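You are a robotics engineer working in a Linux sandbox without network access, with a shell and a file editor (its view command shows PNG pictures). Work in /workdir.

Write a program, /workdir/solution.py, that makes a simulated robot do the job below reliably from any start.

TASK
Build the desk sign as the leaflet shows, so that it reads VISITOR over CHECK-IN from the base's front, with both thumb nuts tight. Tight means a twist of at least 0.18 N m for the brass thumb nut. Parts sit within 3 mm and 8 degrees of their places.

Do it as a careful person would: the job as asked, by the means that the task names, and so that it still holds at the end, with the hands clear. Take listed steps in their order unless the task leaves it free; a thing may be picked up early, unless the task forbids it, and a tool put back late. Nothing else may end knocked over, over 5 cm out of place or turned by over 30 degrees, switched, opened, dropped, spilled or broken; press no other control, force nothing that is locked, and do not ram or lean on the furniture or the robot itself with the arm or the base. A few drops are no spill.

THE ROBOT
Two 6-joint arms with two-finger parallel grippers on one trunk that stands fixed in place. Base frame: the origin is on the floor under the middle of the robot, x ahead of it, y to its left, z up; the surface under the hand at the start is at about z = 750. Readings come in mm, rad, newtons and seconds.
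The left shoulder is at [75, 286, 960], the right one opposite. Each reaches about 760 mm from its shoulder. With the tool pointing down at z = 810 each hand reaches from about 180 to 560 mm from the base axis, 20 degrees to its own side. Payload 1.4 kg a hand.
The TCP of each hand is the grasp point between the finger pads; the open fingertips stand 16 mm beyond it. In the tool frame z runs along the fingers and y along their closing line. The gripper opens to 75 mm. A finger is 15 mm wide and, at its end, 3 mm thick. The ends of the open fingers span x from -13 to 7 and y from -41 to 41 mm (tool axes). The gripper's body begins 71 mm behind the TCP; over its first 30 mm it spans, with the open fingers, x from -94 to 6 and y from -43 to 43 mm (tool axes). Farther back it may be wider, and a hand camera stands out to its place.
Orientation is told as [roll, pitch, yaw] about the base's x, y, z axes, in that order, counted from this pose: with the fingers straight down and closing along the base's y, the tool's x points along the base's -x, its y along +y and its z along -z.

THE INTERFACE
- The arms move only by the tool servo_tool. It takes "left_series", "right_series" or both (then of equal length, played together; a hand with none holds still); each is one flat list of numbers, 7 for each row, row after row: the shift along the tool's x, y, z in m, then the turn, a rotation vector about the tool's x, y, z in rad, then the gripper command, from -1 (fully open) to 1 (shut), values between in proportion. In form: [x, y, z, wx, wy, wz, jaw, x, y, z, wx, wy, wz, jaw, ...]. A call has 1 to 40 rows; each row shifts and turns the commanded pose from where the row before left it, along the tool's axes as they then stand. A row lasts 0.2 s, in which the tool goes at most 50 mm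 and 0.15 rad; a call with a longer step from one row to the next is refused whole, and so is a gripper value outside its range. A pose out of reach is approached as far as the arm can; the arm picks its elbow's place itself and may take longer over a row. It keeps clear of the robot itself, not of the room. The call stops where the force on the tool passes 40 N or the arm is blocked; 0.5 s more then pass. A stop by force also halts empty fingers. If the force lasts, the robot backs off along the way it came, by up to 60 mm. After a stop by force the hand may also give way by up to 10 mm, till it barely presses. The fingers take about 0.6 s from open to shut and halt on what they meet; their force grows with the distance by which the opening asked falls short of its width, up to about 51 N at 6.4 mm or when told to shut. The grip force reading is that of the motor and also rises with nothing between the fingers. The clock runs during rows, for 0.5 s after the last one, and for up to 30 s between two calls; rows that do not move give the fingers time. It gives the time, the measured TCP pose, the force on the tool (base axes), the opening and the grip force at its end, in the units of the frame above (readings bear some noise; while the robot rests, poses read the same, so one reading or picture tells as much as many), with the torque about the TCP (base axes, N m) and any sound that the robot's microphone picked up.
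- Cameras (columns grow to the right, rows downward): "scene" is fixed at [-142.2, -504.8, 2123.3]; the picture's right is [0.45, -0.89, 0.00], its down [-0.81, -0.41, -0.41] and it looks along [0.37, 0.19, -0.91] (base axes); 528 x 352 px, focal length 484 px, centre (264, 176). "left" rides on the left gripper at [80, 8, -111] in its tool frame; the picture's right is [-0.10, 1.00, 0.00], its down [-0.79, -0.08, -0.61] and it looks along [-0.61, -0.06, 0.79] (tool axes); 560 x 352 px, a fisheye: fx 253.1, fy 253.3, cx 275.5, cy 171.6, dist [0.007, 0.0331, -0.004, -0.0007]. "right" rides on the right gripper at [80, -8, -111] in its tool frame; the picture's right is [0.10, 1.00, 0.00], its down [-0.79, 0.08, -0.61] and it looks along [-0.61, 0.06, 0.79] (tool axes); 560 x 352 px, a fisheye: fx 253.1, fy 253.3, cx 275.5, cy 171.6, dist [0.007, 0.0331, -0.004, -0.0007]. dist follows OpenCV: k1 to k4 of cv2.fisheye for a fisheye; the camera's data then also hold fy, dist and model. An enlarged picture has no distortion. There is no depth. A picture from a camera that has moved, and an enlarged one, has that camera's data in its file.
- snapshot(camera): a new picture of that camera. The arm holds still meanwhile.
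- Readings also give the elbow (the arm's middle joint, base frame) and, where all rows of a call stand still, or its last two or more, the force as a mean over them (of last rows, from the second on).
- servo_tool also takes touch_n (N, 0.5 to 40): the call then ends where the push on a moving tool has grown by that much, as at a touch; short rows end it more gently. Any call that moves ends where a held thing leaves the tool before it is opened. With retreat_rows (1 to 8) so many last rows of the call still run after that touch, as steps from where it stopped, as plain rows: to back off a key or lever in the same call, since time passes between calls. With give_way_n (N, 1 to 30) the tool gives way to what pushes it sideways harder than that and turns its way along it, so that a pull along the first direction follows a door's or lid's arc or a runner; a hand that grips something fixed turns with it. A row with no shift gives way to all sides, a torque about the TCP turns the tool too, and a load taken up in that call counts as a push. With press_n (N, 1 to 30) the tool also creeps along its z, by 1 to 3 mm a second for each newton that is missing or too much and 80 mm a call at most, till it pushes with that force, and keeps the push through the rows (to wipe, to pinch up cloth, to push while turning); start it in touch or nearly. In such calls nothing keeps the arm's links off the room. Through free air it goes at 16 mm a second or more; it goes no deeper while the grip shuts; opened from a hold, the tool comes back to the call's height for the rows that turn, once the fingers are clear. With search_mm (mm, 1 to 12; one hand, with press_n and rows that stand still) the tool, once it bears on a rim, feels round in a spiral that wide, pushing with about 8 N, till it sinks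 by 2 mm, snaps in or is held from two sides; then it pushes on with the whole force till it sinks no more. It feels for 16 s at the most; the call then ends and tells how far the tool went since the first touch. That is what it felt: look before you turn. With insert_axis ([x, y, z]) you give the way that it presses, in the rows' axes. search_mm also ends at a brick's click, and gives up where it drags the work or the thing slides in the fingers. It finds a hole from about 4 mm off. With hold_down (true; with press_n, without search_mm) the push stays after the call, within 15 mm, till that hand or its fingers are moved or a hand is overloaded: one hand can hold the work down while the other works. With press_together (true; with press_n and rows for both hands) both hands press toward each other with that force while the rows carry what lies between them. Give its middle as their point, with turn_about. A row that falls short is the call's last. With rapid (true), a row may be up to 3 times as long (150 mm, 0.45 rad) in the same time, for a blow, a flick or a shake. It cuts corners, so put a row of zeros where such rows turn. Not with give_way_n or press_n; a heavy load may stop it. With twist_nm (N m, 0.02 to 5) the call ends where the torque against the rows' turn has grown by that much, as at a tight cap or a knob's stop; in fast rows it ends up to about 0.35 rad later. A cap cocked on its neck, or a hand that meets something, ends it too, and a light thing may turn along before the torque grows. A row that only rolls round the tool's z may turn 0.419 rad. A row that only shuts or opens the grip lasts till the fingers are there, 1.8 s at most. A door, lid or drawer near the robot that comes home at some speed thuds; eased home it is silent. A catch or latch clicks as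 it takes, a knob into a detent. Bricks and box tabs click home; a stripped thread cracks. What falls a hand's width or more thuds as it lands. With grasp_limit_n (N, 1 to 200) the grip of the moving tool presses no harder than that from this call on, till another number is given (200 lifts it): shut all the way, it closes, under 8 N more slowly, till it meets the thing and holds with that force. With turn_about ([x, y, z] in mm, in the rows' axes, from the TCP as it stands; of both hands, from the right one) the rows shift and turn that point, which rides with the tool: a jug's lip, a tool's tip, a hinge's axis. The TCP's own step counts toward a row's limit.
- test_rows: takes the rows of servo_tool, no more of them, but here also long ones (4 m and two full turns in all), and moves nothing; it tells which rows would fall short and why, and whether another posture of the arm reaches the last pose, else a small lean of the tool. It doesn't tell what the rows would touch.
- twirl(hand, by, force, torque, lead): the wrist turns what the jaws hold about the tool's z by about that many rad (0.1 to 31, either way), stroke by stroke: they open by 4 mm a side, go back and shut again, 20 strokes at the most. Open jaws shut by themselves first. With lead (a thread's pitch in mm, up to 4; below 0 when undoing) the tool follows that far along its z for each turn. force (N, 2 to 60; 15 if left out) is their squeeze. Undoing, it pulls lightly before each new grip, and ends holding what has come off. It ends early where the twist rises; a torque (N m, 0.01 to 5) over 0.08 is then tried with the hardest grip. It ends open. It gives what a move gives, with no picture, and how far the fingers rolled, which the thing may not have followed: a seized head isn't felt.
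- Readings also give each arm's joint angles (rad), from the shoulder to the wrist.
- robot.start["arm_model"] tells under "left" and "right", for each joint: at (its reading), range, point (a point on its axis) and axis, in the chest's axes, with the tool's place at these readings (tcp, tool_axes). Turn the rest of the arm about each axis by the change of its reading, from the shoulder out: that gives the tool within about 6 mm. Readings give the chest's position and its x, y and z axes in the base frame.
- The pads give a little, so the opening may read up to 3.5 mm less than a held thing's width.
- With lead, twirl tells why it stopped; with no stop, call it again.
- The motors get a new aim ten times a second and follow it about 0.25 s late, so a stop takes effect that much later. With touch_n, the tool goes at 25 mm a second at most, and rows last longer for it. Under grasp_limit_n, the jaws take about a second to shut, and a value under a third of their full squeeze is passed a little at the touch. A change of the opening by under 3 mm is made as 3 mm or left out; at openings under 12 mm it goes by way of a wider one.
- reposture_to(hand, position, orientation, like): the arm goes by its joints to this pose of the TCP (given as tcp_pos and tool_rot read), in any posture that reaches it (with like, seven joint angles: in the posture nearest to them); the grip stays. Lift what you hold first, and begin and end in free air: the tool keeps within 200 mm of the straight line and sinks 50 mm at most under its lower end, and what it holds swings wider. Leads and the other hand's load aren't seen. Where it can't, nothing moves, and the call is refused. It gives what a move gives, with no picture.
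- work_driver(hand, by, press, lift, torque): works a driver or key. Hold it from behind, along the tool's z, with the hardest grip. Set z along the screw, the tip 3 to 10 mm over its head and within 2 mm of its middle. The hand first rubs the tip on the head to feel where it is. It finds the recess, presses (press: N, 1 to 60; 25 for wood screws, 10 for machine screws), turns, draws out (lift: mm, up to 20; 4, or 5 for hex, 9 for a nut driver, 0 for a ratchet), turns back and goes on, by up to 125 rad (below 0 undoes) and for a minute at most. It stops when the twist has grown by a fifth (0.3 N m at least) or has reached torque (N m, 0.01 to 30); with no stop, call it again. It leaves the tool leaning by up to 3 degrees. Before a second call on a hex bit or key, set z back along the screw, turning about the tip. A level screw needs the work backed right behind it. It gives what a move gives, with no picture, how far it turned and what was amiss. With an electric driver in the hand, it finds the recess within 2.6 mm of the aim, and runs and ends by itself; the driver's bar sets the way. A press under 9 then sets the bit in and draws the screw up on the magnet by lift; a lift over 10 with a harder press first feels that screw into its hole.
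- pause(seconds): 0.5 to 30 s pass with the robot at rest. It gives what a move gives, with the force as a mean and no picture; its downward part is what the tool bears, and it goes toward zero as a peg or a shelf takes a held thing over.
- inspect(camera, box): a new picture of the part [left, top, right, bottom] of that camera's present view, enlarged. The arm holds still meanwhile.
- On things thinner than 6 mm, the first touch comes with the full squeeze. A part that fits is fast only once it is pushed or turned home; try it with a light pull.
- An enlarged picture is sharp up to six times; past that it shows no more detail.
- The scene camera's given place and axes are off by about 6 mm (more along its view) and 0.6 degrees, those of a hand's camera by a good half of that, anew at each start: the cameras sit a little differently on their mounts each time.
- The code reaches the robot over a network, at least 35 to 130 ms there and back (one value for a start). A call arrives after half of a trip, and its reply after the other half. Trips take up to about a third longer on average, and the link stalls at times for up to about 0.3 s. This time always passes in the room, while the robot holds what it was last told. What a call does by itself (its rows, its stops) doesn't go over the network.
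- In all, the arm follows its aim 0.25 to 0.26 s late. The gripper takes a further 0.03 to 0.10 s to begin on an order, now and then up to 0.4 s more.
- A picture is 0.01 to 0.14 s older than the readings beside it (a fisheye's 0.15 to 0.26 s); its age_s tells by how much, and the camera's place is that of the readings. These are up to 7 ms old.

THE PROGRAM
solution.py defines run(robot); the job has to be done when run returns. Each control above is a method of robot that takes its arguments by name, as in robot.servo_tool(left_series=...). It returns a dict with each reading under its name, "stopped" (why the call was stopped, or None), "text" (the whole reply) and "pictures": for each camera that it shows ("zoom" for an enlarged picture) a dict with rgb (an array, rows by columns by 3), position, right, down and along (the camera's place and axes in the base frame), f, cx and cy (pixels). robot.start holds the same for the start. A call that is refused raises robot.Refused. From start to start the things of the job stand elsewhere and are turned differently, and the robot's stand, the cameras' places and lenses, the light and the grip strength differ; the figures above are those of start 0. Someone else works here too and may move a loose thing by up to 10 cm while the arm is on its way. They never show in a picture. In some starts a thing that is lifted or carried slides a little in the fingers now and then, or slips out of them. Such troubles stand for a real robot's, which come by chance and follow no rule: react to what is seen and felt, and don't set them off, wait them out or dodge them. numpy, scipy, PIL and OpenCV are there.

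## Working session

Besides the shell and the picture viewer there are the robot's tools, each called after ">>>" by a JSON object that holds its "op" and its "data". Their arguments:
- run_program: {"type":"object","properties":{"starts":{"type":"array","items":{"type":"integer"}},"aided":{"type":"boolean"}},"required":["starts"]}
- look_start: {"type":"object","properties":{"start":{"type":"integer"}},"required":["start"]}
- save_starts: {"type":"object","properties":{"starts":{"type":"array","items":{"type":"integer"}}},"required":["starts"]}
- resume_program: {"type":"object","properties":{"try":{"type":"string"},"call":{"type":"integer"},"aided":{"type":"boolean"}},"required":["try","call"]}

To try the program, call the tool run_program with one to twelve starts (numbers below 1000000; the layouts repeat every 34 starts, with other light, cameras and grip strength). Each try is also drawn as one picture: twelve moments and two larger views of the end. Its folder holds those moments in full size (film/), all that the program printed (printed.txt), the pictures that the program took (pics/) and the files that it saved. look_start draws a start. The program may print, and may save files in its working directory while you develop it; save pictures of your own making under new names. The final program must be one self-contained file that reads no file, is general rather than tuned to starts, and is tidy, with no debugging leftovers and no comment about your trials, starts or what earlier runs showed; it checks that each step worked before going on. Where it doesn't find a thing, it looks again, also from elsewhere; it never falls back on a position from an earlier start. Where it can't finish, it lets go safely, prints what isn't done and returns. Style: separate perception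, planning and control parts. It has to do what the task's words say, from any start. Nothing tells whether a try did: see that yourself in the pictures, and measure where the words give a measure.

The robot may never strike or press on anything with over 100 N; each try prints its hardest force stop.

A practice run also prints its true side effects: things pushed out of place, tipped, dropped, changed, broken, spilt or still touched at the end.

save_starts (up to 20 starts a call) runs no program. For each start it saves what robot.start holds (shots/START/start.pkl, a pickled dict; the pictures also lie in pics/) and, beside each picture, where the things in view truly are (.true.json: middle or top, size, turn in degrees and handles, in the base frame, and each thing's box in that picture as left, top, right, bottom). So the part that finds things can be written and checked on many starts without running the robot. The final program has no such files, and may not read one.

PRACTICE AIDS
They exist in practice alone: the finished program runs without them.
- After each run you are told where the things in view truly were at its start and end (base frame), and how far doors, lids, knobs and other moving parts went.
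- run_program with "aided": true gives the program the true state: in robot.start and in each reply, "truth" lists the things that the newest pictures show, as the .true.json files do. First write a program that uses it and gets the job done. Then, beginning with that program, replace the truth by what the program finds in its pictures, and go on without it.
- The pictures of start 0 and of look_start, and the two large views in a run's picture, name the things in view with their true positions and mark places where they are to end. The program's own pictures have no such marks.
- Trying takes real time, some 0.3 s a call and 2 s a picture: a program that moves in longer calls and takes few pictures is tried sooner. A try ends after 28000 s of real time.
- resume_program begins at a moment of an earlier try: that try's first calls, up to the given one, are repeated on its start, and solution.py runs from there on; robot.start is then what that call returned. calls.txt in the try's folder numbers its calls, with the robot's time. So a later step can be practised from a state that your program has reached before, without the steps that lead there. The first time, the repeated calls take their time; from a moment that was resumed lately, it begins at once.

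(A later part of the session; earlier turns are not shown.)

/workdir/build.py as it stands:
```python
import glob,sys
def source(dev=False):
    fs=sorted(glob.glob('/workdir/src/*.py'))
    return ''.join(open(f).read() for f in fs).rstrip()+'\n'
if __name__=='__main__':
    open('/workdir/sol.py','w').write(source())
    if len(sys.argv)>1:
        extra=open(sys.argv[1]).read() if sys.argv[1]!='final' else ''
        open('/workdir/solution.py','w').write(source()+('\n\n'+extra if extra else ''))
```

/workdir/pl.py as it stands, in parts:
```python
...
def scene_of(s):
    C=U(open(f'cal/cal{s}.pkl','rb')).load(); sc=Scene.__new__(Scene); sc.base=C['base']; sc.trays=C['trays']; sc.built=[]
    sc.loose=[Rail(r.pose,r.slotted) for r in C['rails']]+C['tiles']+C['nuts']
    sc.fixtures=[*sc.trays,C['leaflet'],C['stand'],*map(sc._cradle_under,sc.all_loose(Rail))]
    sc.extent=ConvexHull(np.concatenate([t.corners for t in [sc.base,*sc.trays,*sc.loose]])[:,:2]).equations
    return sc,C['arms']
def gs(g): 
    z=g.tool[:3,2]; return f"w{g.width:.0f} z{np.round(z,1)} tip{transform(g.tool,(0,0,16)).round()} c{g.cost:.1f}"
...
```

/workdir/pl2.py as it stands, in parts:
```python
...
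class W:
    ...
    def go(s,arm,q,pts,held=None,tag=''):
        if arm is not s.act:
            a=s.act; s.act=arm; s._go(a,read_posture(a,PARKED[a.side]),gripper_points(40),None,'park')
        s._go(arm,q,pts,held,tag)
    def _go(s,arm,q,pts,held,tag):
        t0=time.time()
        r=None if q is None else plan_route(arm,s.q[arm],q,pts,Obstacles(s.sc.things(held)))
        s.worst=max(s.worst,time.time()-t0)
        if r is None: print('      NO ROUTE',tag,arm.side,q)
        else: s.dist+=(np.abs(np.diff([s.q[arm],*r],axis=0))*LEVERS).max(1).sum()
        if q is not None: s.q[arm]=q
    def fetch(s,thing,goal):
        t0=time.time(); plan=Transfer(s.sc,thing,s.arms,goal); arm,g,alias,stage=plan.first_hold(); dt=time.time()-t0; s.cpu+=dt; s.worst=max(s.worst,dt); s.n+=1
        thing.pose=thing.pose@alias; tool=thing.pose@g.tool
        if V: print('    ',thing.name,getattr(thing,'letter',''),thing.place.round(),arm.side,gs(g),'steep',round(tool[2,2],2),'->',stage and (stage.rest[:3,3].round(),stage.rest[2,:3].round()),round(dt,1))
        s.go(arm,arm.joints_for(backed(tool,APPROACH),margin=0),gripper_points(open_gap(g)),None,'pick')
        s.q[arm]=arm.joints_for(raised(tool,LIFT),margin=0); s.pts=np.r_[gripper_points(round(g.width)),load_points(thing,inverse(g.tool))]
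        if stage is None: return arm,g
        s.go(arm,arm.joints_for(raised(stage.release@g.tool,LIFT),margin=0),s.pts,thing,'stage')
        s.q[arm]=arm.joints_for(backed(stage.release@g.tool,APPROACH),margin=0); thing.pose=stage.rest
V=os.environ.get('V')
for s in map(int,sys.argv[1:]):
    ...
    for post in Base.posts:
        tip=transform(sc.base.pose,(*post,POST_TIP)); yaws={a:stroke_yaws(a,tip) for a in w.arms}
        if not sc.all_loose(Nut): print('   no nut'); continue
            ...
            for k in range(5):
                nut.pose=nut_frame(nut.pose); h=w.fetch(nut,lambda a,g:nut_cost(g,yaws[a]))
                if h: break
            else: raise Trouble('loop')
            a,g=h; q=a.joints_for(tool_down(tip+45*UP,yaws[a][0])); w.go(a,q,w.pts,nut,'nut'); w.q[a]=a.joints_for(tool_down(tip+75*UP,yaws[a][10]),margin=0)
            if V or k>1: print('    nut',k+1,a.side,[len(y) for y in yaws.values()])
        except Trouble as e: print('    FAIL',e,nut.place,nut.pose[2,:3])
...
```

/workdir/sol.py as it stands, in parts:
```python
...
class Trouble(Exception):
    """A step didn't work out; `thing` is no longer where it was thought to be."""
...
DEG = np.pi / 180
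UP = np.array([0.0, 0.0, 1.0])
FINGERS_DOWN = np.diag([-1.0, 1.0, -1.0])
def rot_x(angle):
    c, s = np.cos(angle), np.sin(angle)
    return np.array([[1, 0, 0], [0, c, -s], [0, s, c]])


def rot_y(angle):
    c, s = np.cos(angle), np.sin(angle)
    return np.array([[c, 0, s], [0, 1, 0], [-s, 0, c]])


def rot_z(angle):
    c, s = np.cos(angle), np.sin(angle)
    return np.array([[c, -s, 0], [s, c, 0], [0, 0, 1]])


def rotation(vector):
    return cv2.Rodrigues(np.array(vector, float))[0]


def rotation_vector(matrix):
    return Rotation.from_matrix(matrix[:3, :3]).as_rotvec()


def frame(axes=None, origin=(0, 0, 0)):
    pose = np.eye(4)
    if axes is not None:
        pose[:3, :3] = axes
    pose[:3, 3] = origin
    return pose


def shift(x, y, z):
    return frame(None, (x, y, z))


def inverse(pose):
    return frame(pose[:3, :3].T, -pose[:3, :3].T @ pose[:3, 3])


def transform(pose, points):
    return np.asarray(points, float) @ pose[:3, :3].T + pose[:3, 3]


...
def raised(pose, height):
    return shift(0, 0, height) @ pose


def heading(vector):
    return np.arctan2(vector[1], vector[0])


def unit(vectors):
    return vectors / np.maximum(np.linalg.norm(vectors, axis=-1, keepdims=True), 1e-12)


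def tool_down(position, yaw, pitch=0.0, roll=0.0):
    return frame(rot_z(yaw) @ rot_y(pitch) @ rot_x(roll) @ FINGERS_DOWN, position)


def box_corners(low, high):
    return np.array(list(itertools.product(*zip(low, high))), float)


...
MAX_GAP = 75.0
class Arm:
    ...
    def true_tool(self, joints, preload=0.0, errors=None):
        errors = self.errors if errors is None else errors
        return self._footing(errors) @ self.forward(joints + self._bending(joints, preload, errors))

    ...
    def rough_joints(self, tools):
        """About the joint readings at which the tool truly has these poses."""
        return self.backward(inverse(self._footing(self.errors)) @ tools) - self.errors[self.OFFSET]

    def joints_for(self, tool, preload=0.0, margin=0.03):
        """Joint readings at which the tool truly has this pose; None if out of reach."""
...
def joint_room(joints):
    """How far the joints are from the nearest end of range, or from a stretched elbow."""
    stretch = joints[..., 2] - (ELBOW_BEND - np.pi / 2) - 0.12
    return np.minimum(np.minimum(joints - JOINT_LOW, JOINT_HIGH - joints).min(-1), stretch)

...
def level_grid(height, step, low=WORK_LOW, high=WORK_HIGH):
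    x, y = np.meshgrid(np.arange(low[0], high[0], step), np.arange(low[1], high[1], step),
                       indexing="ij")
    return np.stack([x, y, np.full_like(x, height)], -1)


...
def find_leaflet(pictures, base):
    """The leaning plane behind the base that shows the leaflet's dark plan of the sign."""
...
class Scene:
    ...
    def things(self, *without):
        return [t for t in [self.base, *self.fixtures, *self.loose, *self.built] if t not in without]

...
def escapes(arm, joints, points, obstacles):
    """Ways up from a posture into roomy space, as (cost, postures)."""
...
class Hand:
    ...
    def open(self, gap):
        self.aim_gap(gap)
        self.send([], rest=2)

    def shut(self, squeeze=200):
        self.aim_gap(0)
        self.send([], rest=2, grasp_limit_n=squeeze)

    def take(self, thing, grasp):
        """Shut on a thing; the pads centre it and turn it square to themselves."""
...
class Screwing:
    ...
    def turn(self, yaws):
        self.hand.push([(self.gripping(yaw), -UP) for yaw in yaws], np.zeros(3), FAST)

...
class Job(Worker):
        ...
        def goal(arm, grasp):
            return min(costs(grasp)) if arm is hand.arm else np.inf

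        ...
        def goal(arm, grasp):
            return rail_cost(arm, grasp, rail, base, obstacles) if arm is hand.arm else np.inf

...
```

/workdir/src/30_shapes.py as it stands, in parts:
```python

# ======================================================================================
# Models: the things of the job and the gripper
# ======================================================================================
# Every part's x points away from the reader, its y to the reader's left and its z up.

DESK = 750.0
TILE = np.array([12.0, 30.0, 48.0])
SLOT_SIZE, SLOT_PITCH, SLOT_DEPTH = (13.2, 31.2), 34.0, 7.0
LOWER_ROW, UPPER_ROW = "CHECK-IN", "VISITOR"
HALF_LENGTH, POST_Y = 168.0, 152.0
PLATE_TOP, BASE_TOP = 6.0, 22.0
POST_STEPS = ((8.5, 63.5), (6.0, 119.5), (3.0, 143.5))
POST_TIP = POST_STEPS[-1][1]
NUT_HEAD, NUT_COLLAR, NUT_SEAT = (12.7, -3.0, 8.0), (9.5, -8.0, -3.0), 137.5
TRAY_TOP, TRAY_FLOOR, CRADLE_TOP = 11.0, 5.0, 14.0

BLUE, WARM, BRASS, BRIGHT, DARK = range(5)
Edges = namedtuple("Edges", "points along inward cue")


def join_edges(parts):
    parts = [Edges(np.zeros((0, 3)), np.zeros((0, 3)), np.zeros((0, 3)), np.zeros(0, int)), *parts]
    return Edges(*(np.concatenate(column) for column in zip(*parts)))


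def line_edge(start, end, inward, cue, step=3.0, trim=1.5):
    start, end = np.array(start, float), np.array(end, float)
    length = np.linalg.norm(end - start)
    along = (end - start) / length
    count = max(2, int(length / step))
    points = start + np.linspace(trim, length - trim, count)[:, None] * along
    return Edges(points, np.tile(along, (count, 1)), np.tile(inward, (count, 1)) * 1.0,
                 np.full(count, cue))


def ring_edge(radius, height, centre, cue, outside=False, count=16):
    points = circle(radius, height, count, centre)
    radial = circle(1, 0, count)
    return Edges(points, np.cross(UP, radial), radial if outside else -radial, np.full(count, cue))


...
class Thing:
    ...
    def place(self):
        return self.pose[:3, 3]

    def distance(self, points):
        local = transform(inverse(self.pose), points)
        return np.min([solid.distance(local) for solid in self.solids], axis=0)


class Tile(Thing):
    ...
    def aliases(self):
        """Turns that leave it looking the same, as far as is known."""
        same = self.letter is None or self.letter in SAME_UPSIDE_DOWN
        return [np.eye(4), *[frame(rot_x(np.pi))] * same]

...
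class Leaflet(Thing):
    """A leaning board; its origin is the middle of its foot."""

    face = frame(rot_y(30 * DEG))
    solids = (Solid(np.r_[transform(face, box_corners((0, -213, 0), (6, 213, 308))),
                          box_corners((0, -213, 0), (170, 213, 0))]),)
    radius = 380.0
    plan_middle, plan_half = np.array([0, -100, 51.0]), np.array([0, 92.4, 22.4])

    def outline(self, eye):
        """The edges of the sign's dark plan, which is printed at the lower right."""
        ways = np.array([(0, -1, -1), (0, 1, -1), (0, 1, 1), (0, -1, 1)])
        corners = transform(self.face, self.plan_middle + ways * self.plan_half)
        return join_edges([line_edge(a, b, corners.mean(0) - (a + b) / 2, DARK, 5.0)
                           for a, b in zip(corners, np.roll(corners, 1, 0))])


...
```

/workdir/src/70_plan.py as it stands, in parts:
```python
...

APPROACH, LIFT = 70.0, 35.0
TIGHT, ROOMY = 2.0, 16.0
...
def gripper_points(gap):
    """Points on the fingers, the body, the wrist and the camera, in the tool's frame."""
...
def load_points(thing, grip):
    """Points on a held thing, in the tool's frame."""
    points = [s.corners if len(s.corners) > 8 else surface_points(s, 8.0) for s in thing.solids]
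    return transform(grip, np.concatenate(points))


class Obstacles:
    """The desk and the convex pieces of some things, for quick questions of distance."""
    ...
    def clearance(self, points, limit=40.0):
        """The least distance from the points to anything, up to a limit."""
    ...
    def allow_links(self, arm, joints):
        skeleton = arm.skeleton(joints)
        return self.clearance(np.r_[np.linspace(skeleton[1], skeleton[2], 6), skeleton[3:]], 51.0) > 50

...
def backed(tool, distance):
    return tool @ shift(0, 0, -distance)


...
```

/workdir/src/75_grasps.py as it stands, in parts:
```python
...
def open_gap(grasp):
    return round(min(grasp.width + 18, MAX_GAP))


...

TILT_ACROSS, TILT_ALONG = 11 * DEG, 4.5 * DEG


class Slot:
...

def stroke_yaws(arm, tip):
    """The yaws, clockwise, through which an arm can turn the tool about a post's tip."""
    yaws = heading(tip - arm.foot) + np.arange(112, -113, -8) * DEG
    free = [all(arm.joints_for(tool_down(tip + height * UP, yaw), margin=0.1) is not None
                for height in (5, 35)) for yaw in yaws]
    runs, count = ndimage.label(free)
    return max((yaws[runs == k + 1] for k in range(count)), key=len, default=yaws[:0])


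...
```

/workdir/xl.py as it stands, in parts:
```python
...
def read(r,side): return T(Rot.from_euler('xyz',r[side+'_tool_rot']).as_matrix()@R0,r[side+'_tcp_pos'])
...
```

View /workdir/v/a.png

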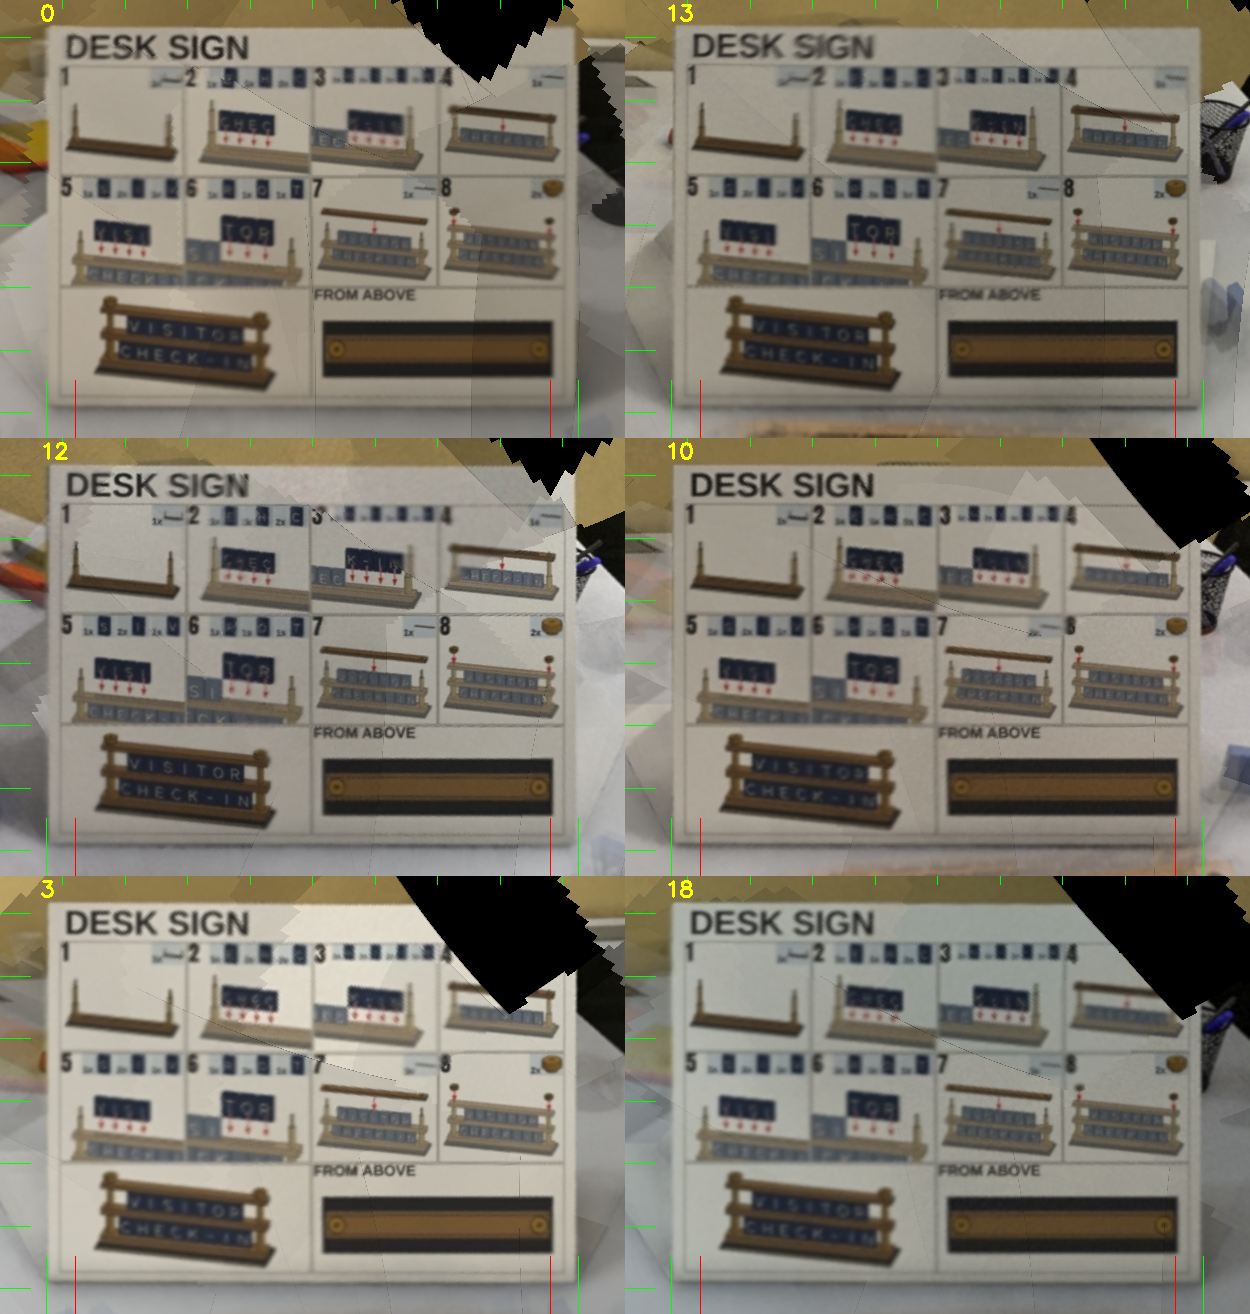

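```bash
cd /workdir; cp -r src src_old2; python - <<'E'
p='src/30_shapes.py'; s=open(p).read()
s=s.replace("box_corners((0, -213, 0), (6, 213, 308))","box_corners((0, -212, 0), (6, 212, 308))").replace("box_corners((0, -213, 0), (170, 213, 0))","box_corners((0, -212, 0), (170, 212, 0))")
open(p,'w').write(s)
p='src/75_grasps.py'; s=open(p).read()
tail=s[s.index('# ======================================================================================\n# Planning: the parts'):]
head='''

# ======================================================================================
# Planning: grasps, and changes of grasp by way of the desk
# ======================================================================================

class Grasp:
    """The tool's pose in a thing's frame, the width between the pads, and how poor a hold it is.

    With a skew the fingers meet the thing turned by that much, and align it as they shut."""

    def __init__(self, tool, width, cost, skew=None):
        self.tool, self.width, self.cost = tool, width, cost
        self.entry = tool if skew is None else frame(rotation(skew)) @ tool
        self.gap = round(min(width + 18 + (0 if skew is None else 24 * np.linalg.norm(skew)), MAX_GAP))


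Hold = namedtuple("Hold", "arm grasp")
Stage = namedtuple("Stage", "release rest cost")
STEEPEST, STAGE_COST, TYPICAL_SQUEEZE = -0.4, 12.0, 1.2
GRIPPER_HULL = gripper_points(30)[ConvexHull(gripper_points(30)).vertices]


def grasp_frame(closing, approach, tip):
    """The tool's pose with the fingertips' middle at `tip`."""
    return frame(np.c_[np.cross(closing, approach), closing, approach], tip - 16 * approach)


def tile_grasps():
    """Grasps across each pair of faces, from all around, deep and shallow."""
    grasps = []
    for axis, flip, angle in itertools.product(range(3), (1, -1), np.arange(0, 360, 10) * DEG):
        closing = flip * np.eye(3)[axis]
        approach = np.roll([0, np.cos(angle), np.sin(angle)], axis)
        steep = abs(approach[2])
        for aside in (0, -13, 13, -19, 19)[:1 + 2 * (axis < 2) * ((steep < 0.9) * 1 + (steep < 0.7))]:
            aim, slope = aside * UP, np.maximum(np.abs(approach), 1e-9)
            before, beyond = (((TILE / 2 + way * aim * np.sign(approach)) / slope).min() for way in (1, -1))
            for bite, cost in ((24, 0.0), (17, 0.5), (9.5, 2.0), (6.5, 3.5)):
                if bite < before + beyond + 1 and (bite > 7 or before < 10):
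                    tool = grasp_frame(closing, approach, aim + (bite - before) * approach)
                    grasps.append(Grasp(tool, TILE[axis], cost + 0.5 * axis + (aside / 18)**2))
    return grasps


def nut_grasps():
    """Grasps across the head, from above, from below and from the side; and across the faces."""
    grasps = []
    for beyond, cost in ((6.5, 0.0), (3.5, 1.0), (1.0, 2.5)):
        for angle in np.arange(0, 360, 10) * DEG:
            approach = np.array([np.sin(angle), 0, np.cos(angle)])
            tool = grasp_frame(np.array([0, 1, 0]), approach, 2.5 * UP + beyond * approach)
            grasps.append(Grasp(tool, 2 * NUT_HEAD[0], cost))
        for flip in (1, -1):
            tool = grasp_frame(flip * UP, np.array([1, 0, 0]), np.array([beyond - 3, 0, 0]))
            grasps.append(Grasp(tool, NUT_HEAD[2] - NUT_COLLAR[1], cost + 3))
    return grasps


def nut_frame(pose):
    """A nut's pose with its y level, so that the fingers can close along it."""
    axis = pose[:3, 2]
    level = unit(np.cross(UP, axis)) if abs(axis[2]) < 0.9999 else np.array([0.0, 1.0, 0.0])
    return frame(np.c_[np.cross(level, axis), level, axis], pose[:3, 3])


def rail_grasps():
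    """Grasps across a rail near its right end, with the camera on that end's side."""
    return [Grasp(shift(0, -along, depth) @ frame(rot_x(tilt * DEG) @ rot_z(np.pi / 2) @ FINGERS_DOWN)
                  @ shift(0, 0, -16), 28.0, abs(along - 115) / 12 + abs(tilt) / 20 + cost)
            for along in (70, 85, 100, 115, 124) for tilt in (-10, 0, 10, 20, 30)
            for depth, cost in ((-6, 0.0), (-2, 1.0), (2.5, 3.0))]


GRASPS = {Tile: tile_grasps(), Nut: nut_grasps(), Rail: rail_grasps()}

# By how many degrees a grasp may be skewed about the vertical, and about a level axis.
SKEWS = {Tile: ((-28, -14, 14, 28), (-8, 8)), Nut: ((-10, 10), ()), Rail: ((), (-10, -5, 5, 10))}

# How a part may be let go on the desk, how it then rests, and what that costs.
RESTS = {
    Tile: [(np.eye(3), np.eye(3), 0.0),
           *((turn(way * np.pi / 2),) * 2 + (6.0,) for turn in (rot_x, rot_y) for way in (-1, 1))],
    Nut: [(np.eye(3), np.eye(3), 0.0), *((rot_y(way * 15 * DEG), np.eye(3), 2.5) for way in (-1, 1)),
          *((rot_y(way * angle * DEG), rot_y(way * np.pi / 2), cost)
            for way in (-1, 1) for angle, cost in ((90, 8.0), (102, 10.0)))],
    Rail: [(np.eye(3), np.eye(3), 0.0)]}


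def skewed(grasp, thing):
    """The skewed variants of a grasp, for a thing as it lies."""
    up = thing.pose[2, :3]
    axes = up, np.cross(up, grasp.tool[:3, 1])
    return [Grasp(grasp.tool, grasp.width, grasp.cost + abs(angle) / 5, axis * angle * DEG)
            for axis, angles in zip(axes, SKEWS[type(thing)]) for angle in angles]


def rough_costs(arms, tools, poses):
    """About how awkward each arm's tool, given in a thing's frame, is at each of the thing's
    poses; this minds only the arm and the desk."""
    tools, costs = np.reshape(tools, (-1, 4, 4)), np.full((len(arms), len(poses)), np.inf)
    steep = tools[:, :3, 2] @ poses[:, 2, :3].T < STEEPEST
    for arm in dict.fromkeys(arms):
        pairs = np.argwhere(steep & np.array([other is arm for other in arms])[:, None])
        for rows, columns in (part.T for part in np.array_split(pairs, len(pairs) // 20000 + 1)):
            placed = poses[columns] @ tools[rows]
            height = (placed[:, 2, :3] @ GRIPPER_HULL.T).min(1) + placed[:, 2, 3] - DESK
            room = joint_room(arm.rough_joints(placed))
            cost = (3 * (1 + placed[:, 2, 2]) + 0.1 / np.maximum(room, 0.02)
                    + np.maximum(6 / np.maximum(height, TIGHT), TYPICAL_SQUEEZE))
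            costs[rows, columns] = np.where((room > 0.02) & (height > TIGHT), cost, np.inf)
    return costs


def leeway(arm, tool, move, distances):
    """The first of these distances by which the arm can move the tool from a pose; else 0."""
    return next((d for d in distances if arm.joints_for(move(tool, d), margin=0.04) is not None), 0.0)


def grasp_cost(arm, tool, grasp, obstacles, needed=TIGHT):
    """How awkward it is to take or leave a thing with the tool at a pose; inf if impossible."""
    joints = arm.joints_for(tool, margin=0.02 + 0.015 * needed)
    if tool[2, 2] > STEEPEST or joints is None:
        return np.inf
    opened, closed = gripper_points(grasp.gap), gripper_points(round(grasp.width))
    clear = obstacles.clearance(transform(tool, opened), 12.0)
    if clear <= needed or not obstacles.allow_links(arm, joints):
        return np.inf
    back, lift = leeway(arm, tool, backed, APPROACHES), leeway(arm, tool, raised, LIFTS)
    if not (back and lift):
        return np.inf
    for way, points in [*((backed(tool, share * back), opened) for share in (0.2, 0.45, 0.7, 1)),
                        *((raised(tool, share * lift), closed) for share in (0, 0.5, 1))]:
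        clear = obstacles.clearance(transform(way, points), clear)
        if clear <= needed:
            return np.inf
    return (3 * (1 + tool[2, 2]) + 6 / clear + 0.1 / joint_room(joints)
            + (APPROACHES[0] - back + LIFTS[0] - lift) / 15)


def free_spots(scene, thing, shunned):
    """Places on the bare desk with room around them, spread out, as (cost, place)."""
    spots = level_grid(DESK, 12.0).reshape(-1, 3)
    spots = spots[(spots[:, :2] @ scene.extent[:, :2].T + scene.extent[:, 2]).max(1) < -25]
    for other in shunned:
        spots = spots[other.distance(spots) > 130]
    low, high = (np.min([other.distance(spots + height * UP) for other in scene.things(thing)
                         if other.corners[:, 2].max() > DESK + height], 0) for height in (2, 95))
    costs = np.where(low > 32, 60 / np.clip(low, 32, 90) + 80 / np.clip(high, 20, 160), np.inf)
    chosen = []
    while np.isfinite(costs.min()):
        chosen.append((costs.min(), spots[costs.argmin()]))
        costs[np.linalg.norm(spots - chosen[-1][1], axis=1) < 60] = np.inf
    return chosen


def stages(thing, spots, obstacles):
    """The ways in which a thing can be left at these spots."""
    corners = transform(inverse(thing.pose), thing.corners)

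    def on_desk(axes, spot):
        return frame(axes, spot - (corners @ axes[2]).min() * UP)

    found = [Stage(on_desk(rot_z(yaw) @ release, spot), on_desk(rot_z(yaw) @ rest, spot),
                   STAGE_COST + cost + own + np.linalg.norm(spot - thing.place) / 400)
             for cost, spot in spots for release, rest, own in RESTS[type(thing)]
             for yaw in np.arange(0, 360, 30) * DEG]
    if isinstance(thing, Rail):
        points = load_points(thing, shift(0, 0, 8))
        found = [s for s in found if obstacles.clearance(transform(s.rest, points), 8.0) > 7.5]
    return found


class Transfer:
    """Plans how a thing gets into a grasp that suits a goal, by way of the desk if need be.

    `goal(arm, grasp)` tells how awkward a grasp is for what is to be done with the thing; without
    a goal any stage will do that is not near the shunned things. All choices are first rated
    roughly; the most promising are then rated exactly."""

    def __init__(self, scene, thing, arms, goal=None, shunned=()):
        self.thing, self.obstacles = thing, Obstacles(scene.things(thing))
        self.aliases = np.array(thing.aliases)
        self.holds = [Hold(arm, grasp) for arm in arms for grasp in GRASPS[type(thing)]]
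        self.goals = np.array([goal(*hold) if goal else np.inf for hold in self.holds])
        if np.isfinite(self.goals).any():
            self.goals -= self.goals.min()
        self.stages = stages(thing, free_spots(scene, thing, shunned), self.obstacles)
        self.releases, self.rests = (np.reshape([stage[k] for stage in self.stages], (-1, 4, 4)) for k in (0, 1))
        self.own = np.array([stage.cost for stage in self.stages])

    @staticmethod
    def _leavings(holds, releases):
        """The rough costs of leaving the thing from these holds at these poses."""
        return rough_costs([hold.arm for hold in holds], [hold.grasp.tool for hold in holds], releases)

    def _takings(self, holds, poses):
        """The rough costs of taking the thing, by hold, pose and alias."""
        costs = rough_costs([hold.arm for hold in holds], [hold.grasp.entry for hold in holds],
                            (poses[:, None] @ self.aliases).reshape(-1, 4, 4))
        own = np.array([hold.grasp.cost for hold in holds])
        return (costs + own[:, None]).reshape(len(holds), len(poses), len(self.aliases))

    def _take(self, hold, pose, rough):
        """The exact cost of taking the thing at a pose, and the alias with which it is lowest."""
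        (arm, grasp), best = hold, (np.inf, None)
        for k in np.argsort(rough):
            if rough[k] < best[0]:
                cost = grasp.cost + grasp_cost(arm, pose @ self.aliases[k] @ grasp.entry, grasp, self.obstacles)
                best = (cost, self.aliases[k]) if cost < best[0] else best
        return best

    def _onward(self, goals, column):
        """The exact cost of a stage and of going on from it."""
        pose, finals, best = self.rests[column], np.flatnonzero(np.isfinite(goals)), np.inf
        takings = self._takings([self.holds[row] for row in finals], pose[None])[:, 0]
        rough = takings.min(1) + goals[finals]
        for k in np.argsort(rough)[:8]:
            if rough[k] < best:
                best = min(best, self._take(self.holds[finals[k]], pose, takings[k])[0] + goals[finals[k]])
        return self.own[column] + best

    def _rough_onward(self, goals):
        """The rough cost of each stage and of going on from it."""
        finals, onward = np.flatnonzero(np.isfinite(goals)), np.full(len(self.stages), np.inf)
        for rows in np.array_split(finals, len(finals) // 30 + 1):
            takings = self._takings([self.holds[row] for row in rows], self.rests).min(2)
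            onward = np.minimum(onward, (takings + goals[rows, None]).min(0, initial=np.inf))
        return self.own + onward

    def _best(self, holds, takings, leavings, onward, goals):
        """The total cost, the hold's number and the stage of the best way through a stage."""
        onward, rated = onward.copy(), set()
        for _ in range(1500 if leavings.size else 0):
            totals = takings[:, None] + leavings + onward
            row, column = np.unravel_index(totals.argmin(), totals.shape)
            if not np.isfinite(totals[row, column]):
                break
            if goals is not None and column not in rated:
                onward[column] = self._onward(goals, column)
                rated.add(column)
            elif (row, column) not in rated:
                arm, grasp = holds[row]
                leavings[row, column] = grasp_cost(arm, self.releases[column] @ grasp.tool, grasp, self.obstacles)
                rated.add((row, column))
            else:
                return totals[row, column], row, self.stages[column]
        return np.inf, None, None

    def _staging(self, holds, takings):
        """The best way through a stage from which the goal is one, two or three grasps away;
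        failing that, through any stage."""
        leavings, goals = self._leavings(holds, self.releases), self.goals
        for _ in range(3):
            onward = self._rough_onward(goals)
            best = self._best(holds, takings, leavings, onward, goals)
            if np.isfinite(best[0]):
                return best
            useful = np.argsort(onward)[:min(np.isfinite(onward).sum(), 150)]
            goals = (self._leavings(self.holds, self.releases[useful]) + onward[useful]).min(1, initial=np.inf)
        cost, row, stage = self._best(holds, takings, leavings, self.own, None)
        return cost + 3 * STAGE_COST, row, stage

    def _first(self, holds, goals):
        pose = self.thing.pose
        rough = self._takings(holds, pose[None])[:, 0]
        takes = {row: self._take(holds[row], pose, rough[row]) for row in np.flatnonzero(np.isfinite(goals))}
        cost, row = min(((takes[row][0] + goals[row], row) for row in takes), default=(np.inf, None))
        stage = None
        if cost > STAGE_COST + 6:
            takes = [self._take(hold, pose, costs) for hold, costs in zip(holds, rough)]
            rows = [row for row, take in enumerate(takes) if np.isfinite(take[0])]
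            staged = self._staging([holds[row] for row in rows], np.array([takes[row][0] for row in rows]))
            if staged[0] < cost:
                cost, row, stage = staged[0], rows[staged[1]], staged[2]
        return (*holds[row], takes[row][1], stage) if np.isfinite(cost) else None

    def first_hold(self, direct=True):
        """The arm, the grasp and the alias with which to take the thing, and its stage, which is
        None if the grasp suits the goal; None if the thing can't be taken."""
        goals = self.goals if direct else np.full(len(self.holds), np.inf)
        found = self._first(self.holds, goals)
        if found is None:
            holds = [Hold(arm, variant) for arm, grasp in self.holds for variant in skewed(grasp, self.thing)]
            found = self._first(holds, np.repeat(goals, len(holds) // len(goals)))
        return found

    def stage_for(self, arm, grasp):
        """Where to leave the thing that is held with this grasp."""
        stage = self._staging([Hold(arm, grasp)], np.zeros(1))[2]
        if stage is None:
            raise Trouble(f"there is no place for {self.thing.name}")
        return stage


'''
i=tail.index('def stroke_yaws')
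tail=tail[:i]+'''def stroke_yaws(arm, tip, tool, heights=(-6, 11)):
    """The yaws, clockwise, through which an arm can turn a nut at these heights over a post's
    tip; `tool` is the tool's pose in the nut's frame."""
    yaws = heading(tip - arm.foot) + np.arange(112, -113, -8) * DEG
    free = [all(arm.joints_for(frame(rot_z(yaw), tip + height * UP) @ tool, margin=0.08) is not None
                for height in heights) for yaw in yaws]
    runs, count = ndimage.label(free)
    return max((yaws[runs == k + 1] for k in range(count)), key=len, default=yaws[:0])


def starting_yaws(arm, tip, tool):
    """The yaws of a nut's first turn; at the first of them it can also be held over the tip."""
    yaws, high = stroke_yaws(arm, tip, tool), stroke_yaws(arm, tip, tool, (NUT_HOVER + 8,))
    return yaws[yaws <= high[0]] if np.isin(high, yaws).any() else yaws[:0]


def turning_tool(arm, tip):
    """The tool's pose, in a seated nut's frame, with which an arm has the longest stroke."""
    tools = [frame(rot_y(-tilt * DEG) @ FINGERS_DOWN, 3.5 * UP) @ shift(0, 0, -12) for tilt in (0, 10, 20, 30)]
    return max(tools, key=lambda tool: len(stroke_yaws(arm, tip, tool, (-6, 0))) - 12 * abs(tool[2, 0]))


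def nut_cost(arm, grasp, tip):
    """How awkward a grasp is for starting a nut on a post."""
    if grasp.tool[2, 2] > -np.cos(35 * DEG) or abs(grasp.tool[2, 1]) > 0.1:
        return np.inf
    count = len(starting_yaws(arm, tip, grasp.tool))
    return 100 / count + 4 * abs(grasp.tool[2, 0]) if count > 10 else np.inf
'''
tail=tail.replace("TILT_ACROSS, TILT_ALONG = 11 * DEG, 4.5 * DEG\n","TILT_ACROSS, TILT_ALONG = 11 * DEG, 4.5 * DEG\nNUT_HOVER = 18.0\n")
open(p,'w').write(head+tail)
p='src/70_plan.py'; s=open(p).read()
s=s.replace("APPROACH, LIFT = 70.0, 35.0","APPROACHES, LIFTS = (70.0, 50.0, 35.0), (35.0, 20.0)")
open(p,'w').write(s)

p='pl2.py'; s=open(p).read()
s=s.replace('''    def fetch(s,thing,goal):
        t0=time.time(); plan=Transfer(s.sc,thing,s.arms,goal); arm,g,alias,stage=plan.first_hold(); dt=time.time()-t0; s.cpu+=dt; s.worst=max(s.worst,dt); s.n+=1
        thing.pose=thing.pose@alias; tool=thing.pose@g.tool
''','''    def fetch(s,thing,goal,shun=()):
        t0=time.time(); plan=Transfer(s.sc,thing,s.arms,goal,shun); found=plan.first_hold(); dt=time.time()-t0; s.cpu+=dt; s.worst=max(s.worst,dt); s.n+=1
        if found is None:
            near=sorted([t for t in s.sc.loose if t is not thing and not isinstance(t,Rail) and thing.distance(t.place)<110],key=lambda t:thing.distance(t.place))
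            if not near or shun: raise Trouble('no way')
            print('    blocker',near[0].name,near[0].place.round(),'of',thing.place.round()); return s.fetch(near[0],None,[thing])
        arm,g,alias,stage=found
        thing.pose=thing.pose@alias; tool=thing.pose@g.entry; APPROACH=leeway(arm,tool,backed,APPROACHES); LIFT=leeway(arm,tool,raised,LIFTS)
        if g.entry is not g.tool: print('    skew',thing.name,thing.place.round(),rotation_vector(g.entry@inverse(g.tool))/DEG,gs(g),round(dt,1))
''').replace("open_gap(g)","g.gap").replace("        s.go(arm,arm.joints_for(raised(stage","        T=stage.release@g.tool; APPROACH=leeway(arm,T,backed,APPROACHES); LIFT=leeway(arm,T,raised,LIFTS)\n        s.go(arm,arm.joints_for(raised(stage")
s=s.replace("V=os.environ.get('V')","V=os.environ.get('V'); APPROACH=35")
s=s.replace("; yaws={a:stroke_yaws(a,tip) for a in w.arms}","").replace("nut_cost(g,yaws[a])","nut_cost(a,g,tip)")
s=s.replace("a,g=h; q=a.joints_for(tool_down(tip+45*UP,yaws[a][0])); w.go(a,q,w.pts,nut,'nut'); w.q[a]=a.joints_for(tool_down(tip+75*UP,yaws[a][10]),margin=0)","a,g=h; Y=starting_yaws(a,tip,g.tool); q=a.joints_for(frame(rot_z(Y[0]),tip+(NUT_HOVER+8)*UP)@g.tool); w.go(a,q,w.pts,nut,'nut'); TT=turning_tool(a,tip); w.q[a]=q")
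s=s.replace("if V or k>1: print('    nut',k+1,a.side,[len(y) for y in yaws.values()])","print('    nut',k+1,a.side,round(g.tool[0,2],2),len(Y),'|',round(TT[0,2],2),len(stroke_yaws(a,tip,TT,(-6,0))))")
open(p,'w').write(s)
p='pl.py'; s=open(p).read()
s=s.replace("C['leaflet'],C['stand']","find_leaflet(sum(C['pics'].values(),[]),C['base']),C['stand']")
open(p,'w').write(s)
E
python build.py; time NB=1 V=1 python pl2.py 1 | cut -c1-190
```

```text
1 [ 414.74 -202.44  750.  ] 15 2
     a tile C [ 289. -284.  774.] right w12 z[ 0. -0. -1.] tip[0. 0. 0.] c0.0 steep -1.0 -> (array([ 292., -308.,  774.]), array([0., 0., 1.])) 0.4
     a tile C [ 292. -308.  774.] right w12 z[ 0.   0.6 -0.8] tip[ 0. -4.  5.] c0.5 steep -0.77 -> None 0.1
     a tile H [ 449. -500.  779.] right w12 z[ 0. -0. -1.] tip[0. 0. 0.] c0.0 steep -1.0 -> (array([ 304., -572.,  774.]), array([0., 0., 1.])) 0.6
     a tile H [ 304. -572.  774.] right w12 z[ 0.   0.5 -0.9] tip[ 0. -2.  3.] c0.0 steep -0.87 -> None 0.1
     a tile E [592.  69. 774.] left w12 z[ 0.  -0.6 -0.8] tip[ 0. -0. -1.] c0.0 steep -0.77 -> (array([292., -68., 774.]), array([0., 0., 1.])) 0.4
     a tile E [292. -68. 774.] right w12 z[ 0.   0.5 -0.9] tip[ 0. -2.  3.] c0.0 steep -0.87 -> None 0.0
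     a tile C [317. 134. 774.] left w12 z[ 0. -0. -1.] tip[0. 0. 0.] c0.0 steep -1.0 -> (array([292., -68., 774.]), array([0., 0., 1.])) 0.5
     a tile C [292. -68. 774.] right w12 z[ 0.   0.2 -1. ] tip[ 0. -1.  7.] c0.5 steep -0.98 -> None 0.0
     a tile K [ 661. -454.  774.] right w12 z[ 0.   0.6 -0.8] tip[ 0.  0. -1.] c0.0 steep -0.77 -> (array([ 304., -572.,  774.]), array([0., 0., 1.])) 0.2
     a tile K [ 304. -572.  774.] right w12 z[ 0.   0.2 -1. ] tip[ 0. -1.  7.] c0.5 steep -0.98 -> None 0.0
     a tile - [276.  36. 774.] left w12 z[ 0. -0. -1.] tip[0. 0. 0.] c0.0 steep -1.0 -> (array([292., -68., 774.]), array([0., 0., 1.])) 0.9
     a tile - [292. -68. 774.] right w12 z[ 0.   0.2 -1. ] tip[ 0. -1.  7.] c0.5 steep -0.98 -> None 0.0
     a tile I [450. 100. 779.] right w12 z[ 0.   0.3 -0.9] tip[ 0. -3.  8.] c0.5 steep -0.94 -> None 0.2
      NO ROUTE slot right [ 0.01  0.2   2.06  0.7   0.27 -1.54]
     a tile N [ 278. -498.  774.] right w12 z[ 0. -0. -1.] tip[ 0.  0. 14.] c2.0 steep -1.0 -> None 0.2
     the slotted rail  [ 572. -203.  764.] right w28 z[ 0.  0. -1.] tip[   0. -115.   -6.] c0.0 steep -1.0 -> None 0.3
     a tile V [407. 200. 763.] left w30 z[1. 0. 0.] tip[4. 0. 0.] c2.5 steep -0.94 -> (array([292., -68., 756.]), array([-1.,  0.,  0.])) 0.8
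     a tile V [292. -68. 756.] left w30 z[ 0.6  0.  -0.8] tip[-2.  0.  2.] c4.0 steep -0.64 -> (array([292., -68., 774.]), array([0., 0., 1.])) 0.2
     a tile V [292. -68. 774.] right w12 z[ 0.   0.2 -1. ] tip[ 0. -0.  0.] c0.0 steep -0.98 -> None 0.1
    V 3 fetches
     a tile I [ 524. -552.  779.] right w12 z[ 0. -0. -1.] tip[ 0.  0. 14.] c2.0 steep -1.0 -> None 0.3
     a tile S [525. 152. 779.] left w12 z[ 0.  -0.2 -1. ] tip[0. 0. 0.] c0.0 steep -0.98 -> (array([292., -68., 774.]), array([0., 0., 1.])) 0.7
     a tile S [292. -68. 774.] right w12 z[ 0.   0.5 -0.9] tip[ 0. -2.  3.] c0.0 steep -0.87 -> None 0.1
     a tile I [ 273. -642.  774.] right w12 z[ 0.   0.3 -0.9] tip[ 0. -3.  8.] c0.5 steep -0.94 -> None 0.2
     a tile T [363. 254. 774.] right w12 z[ 0.   0.6 -0.8] tip[ 0. -4.  5.] c0.5 steep -0.77 -> None 0.3
     a tile O [ 606. -459.  774.] right w30 z[-0.3  0.  -0.9] tip[-2.  0. -6.] c0.5 steep -0.94 -> (array([ 292., -620.,  774.]), array([0., 0., 1.])) 0.5
     a tile O [ 292. -620.  774.] right w12 z[ 0.   0.3 -0.9] tip[ 0. -3.  8.] c0.5 steep -0.94 -> None 0.1
     a tile R [672. 106. 774.] left w30 z[-0.8  0.  -0.6] tip[-1.  0. -1.] c2.5 steep -0.64 -> (array([292., -68., 774.]), array([0., 0., 1.])) 0.3
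     a tile R [292. -68. 774.] right w12 z[ 0.   0.2 -1. ] tip[ 0. -1.  7.] c0.5 steep -0.98 -> None 0.1
     the top rail  [ 510. -203.  764.] right w28 z[ 0.  0. -1.] tip[   0. -115.   -6.] c0.0 steep -1.0 -> None 0.3
     a thumb nut  [ 408. -455.  771.] right w25 z[ 0.  0. -1.] tip[ 0.  0. -4.] c0.0 steep -1.0 -> None 0.5
    nut 1 right 0.0 29 | 0.0 29
     a thumb nut  [368.   1. 761.] right w25 z[-0.8  0.  -0.6] tip[-3.  0.  0.] c1.0 steep -1.0 -> (array([ 292., -128.,  758.]), array([0., 0., 1.])) 0.8
     a thumb nut  [ 292. -128.  758.] right w25 z[ 0.2  0.  -1. ] tip[ 1.  0. -1.] c1.0 steep -0.98 -> None 0.4
    nut 2 right 0.17 29 | 0.0 29
   fetches 31 cpu 9 worst 0.9 dist 32540
real	0m20.512s
user	0m19.781s
sys	0m0.657s
```

```bash
cd /workdir; (NB=1 python pl2.py 0 2 3 4 5 6 7 8 9 10 11 > v/p1.txt 2>&1 &  NB=1 python pl2.py 12 13 14 15 16 17 18 19 20 21 22 > v/p2.txt 2>&1; wait); cat v/p1.txt v/p2.txt | grep -v "nut 1 right 0.0 29 | 0.0 29"
```

```text
0 [ 312.36 -258.44  750.  ] 15 2
      NO ROUTE stage left [-0.3   0.96  1.1   1.1  -0.15 -1.83]
   fetches 27 cpu 9 worst 0.8 dist 27317
2 [ 378.39 -242.08  750.  ] 15 2
   fetches 29 cpu 9 worst 0.8 dist 28043
3 [ 414.5  -204.11  750.  ] 15 2
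    skew a tile [ 665. -505.  774.] [-0. -8. -0.] w12 z[ 0.  -0.8 -0.6] tip[ 0. -5.  9.] c2.1 1.1
    nut 2 right 0.17 29 | 0.17 29
   fetches 30 cpu 11 worst 1.4 dist 28210
4 [ 366.42 -199.44  750.  ] 15 2
   fetches 29 cpu 9 worst 0.8 dist 27455
5 [ 361.36 -154.85  750.  ] 15 2
    nut 1 left 0.0 29 | 0.0 29
   fetches 28 cpu 10 worst 0.9 dist 29792
6 [ 313.29 -198.35  750.  ] 15 2
    nut 1 left 0.0 29 | 0.0 29
   fetches 27 cpu 9 worst 0.7 dist 29532
7 [ 409.67 -253.99  750.  ] 15 2
      NO ROUTE pick left [-1.24  1.05  1.15  1.43  0.53  0.75]
    nut 3 right 0.0 29 | 0.0 29
   fetches 30 cpu 12 worst 1.8 dist 27139
8 [ 353.4  -257.17  750.  ] 15 2
   fetches 25 cpu 8 worst 0.8 dist 22650
9 [ 311.31 -197.48  750.  ] 15 2
    skew a tile [ 203. -325.  765.] [ -0. -14.   0.] w12 z[0.  1.  0.2] tip[  0.   2. -13.] c3.8 3.4
    I 3 fetches
    nut 1 left 0.0 29 | 0.0 29
   fetches 28 cpu 13 worst 3.4 dist 27402
10 [ 414.32 -204.03  750.  ] 15 2
    E 3 fetches
    nut 1 right 0.17 28 | 0.0 29
   fetches 29 cpu 9 worst 0.8 dist 29291
11 [ 366.57 -101.99  750.  ] 15 2
    nut 1 left 0.0 29 | 0.0 29
   fetches 28 cpu 10 worst 1.0 dist 34650
12 [ 314.25 -201.99  750.  ] 15 2
    C 3 fetches
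   fetches 28 cpu 9 worst 0.7 dist 23970
13 [ 374.98 -139.29  750.  ] 15 2
    nut 1 left 0.0 29 | 0.0 29
   fetches 29 cpu 9 worst 0.9 dist 37048
14 [ 297.41 -261.68  750.  ] 16 2
    nut 3 right 0.0 29 | 0.0 29
   fetches 30 cpu 11 worst 1.5 dist 27845
15 [ 307.16 -161.72  750.  ] 15 2
    C 3 fetches
   fetches 28 cpu 9 worst 0.9 dist 29813
16 [379.43 -96.97 750.  ] 15 2
    nut 1 right -0.17 29 | 0.0 29
    nut 1 left 0.0 29 | 0.0 29
   fetches 30 cpu 11 worst 1.0 dist 33708
17 [ 358.85 -148.91  750.  ] 15 2
    FAIL no way [402.09  52.22 758.75] [-0.73  0.    0.68]
   fetches 29 cpu 14 worst 3.7 dist 31194
18 [ 421.31 -203.57  750.  ] 15 2
    skew a tile [ 690. -584.  774.] [  0.  -0. -28.] w30 z[-0.8  0.  -0.6] tip[-1.  0. -1.] c8.1 1.1
    nut 1 right 0.17 27 | 0.17 29
   fetches 30 cpu 11 worst 1.1 dist 29162
19 [ 322.35 -142.52  750.  ] 15 2
    skew a tile [196. 129. 756.] [-14.  -0.   0.] w30 z[1.  0.  0.2] tip[  0.   0. -19.] c7.9 1.7
    C 3 fetches
    nut 1 left 0.0 29 | 0.0 29
   fetches 29 cpu 12 worst 1.7 dist 31513
20 [ 362.4  -151.25  750.  ] 15 2
    nut 3 right 0.0 29 | 0.0 29
   fetches 31 cpu 13 worst 1.3 dist 30049
21 [ 356.19 -249.19  750.  ] 15 2
    nut 3 right 0.0 29 | 0.0 29
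   fetches 29 cpu 11 worst 1.3 dist 27106
22 [ 416.18 -194.66  750.  ] 15 2
    nut 1 right 0.17 28 | 0.17 29
   fetches 28 cpu 8 worst 0.7 dist 27952
```

```bash
cd /workdir; python - <<'E'
s=open('pl2.py').read()
s=s.replace("        if r is None: print('      NO ROUTE',tag,arm.side,q)\n","""        if r is None:
            print('      NO ROUTE',tag,arm.side,q); ob=Obstacles(s.sc.things(held))
            if q is not None:
              for e in (s.q[arm],q): print('        ',arm.true_tool(e)[:3,3],e,'clear',round(ob.clearance(transform(arm.true_tool(e),pts)),1),[round(c) for c,_ in escapes(arm,e,pts,ob)])
""")
open('pl2.py','w').write(s)
E
NB=1 python pl2.py 0 1 7 | grep -A2 "NO ROUTE"
```

```text
      NO ROUTE stage left [-0.3   0.96  1.1   1.1  -0.15 -1.83]
         [188.81 -86.4  825.12] [-1.09  0.82  1.33  1.15 -0.13 -0.89] clear 7.8 []
         [520.    78.84 825.12] [-0.3   0.96  1.1   1.1  -0.15 -1.83] clear 32.5 [0, 20, 45, 75, 34, 76, 128, 187, 255, 323, 28, 63, 400, 420, 445, 475, 434, 476, 528, 587, 655, 723, 428, 463]
--
      NO ROUTE slot right [ 0.01  0.2   2.06  0.7   0.27 -1.54]
         [450.    91.61 822.06] [ 0.78  1.26  0.46  1.17  0.25 -0.74] clear 6.9 []
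         [ 408.47 -298.45  871.  ] [ 0.01  0.2   2.06  0.7   0.27 -1.54] clear 10.4 [20, 45, 75, 110, 150, 190, 34, 76, 128, 187, 255, 28, 63, 105, 154, 210, 420, 445, 475, 510, 550, 590, 434, 476, 528, 587, 655, 428, 463, 505, 554, 610]
--
      NO ROUTE pick left [-1.24  1.05  1.15  1.43  0.53  0.75]
         [316.86  74.27 839.79] [-0.45  0.45  1.98  0.74 -0.32 -1.47] clear 40.0 [0, 20, 45, 75, 110, 150, 190, 34, 76, 128, 187, 255, 28, 63, 105, 154, 210, 400, 420, 445, 475, 510, 550, 590, 434, 476, 528, 587, 655, 428, 463, 505, 554, 610]
         [276.24   3.91 825.47] [-1.24  1.05  1.15  1.43  0.53  0.75] clear 5.3 []
```

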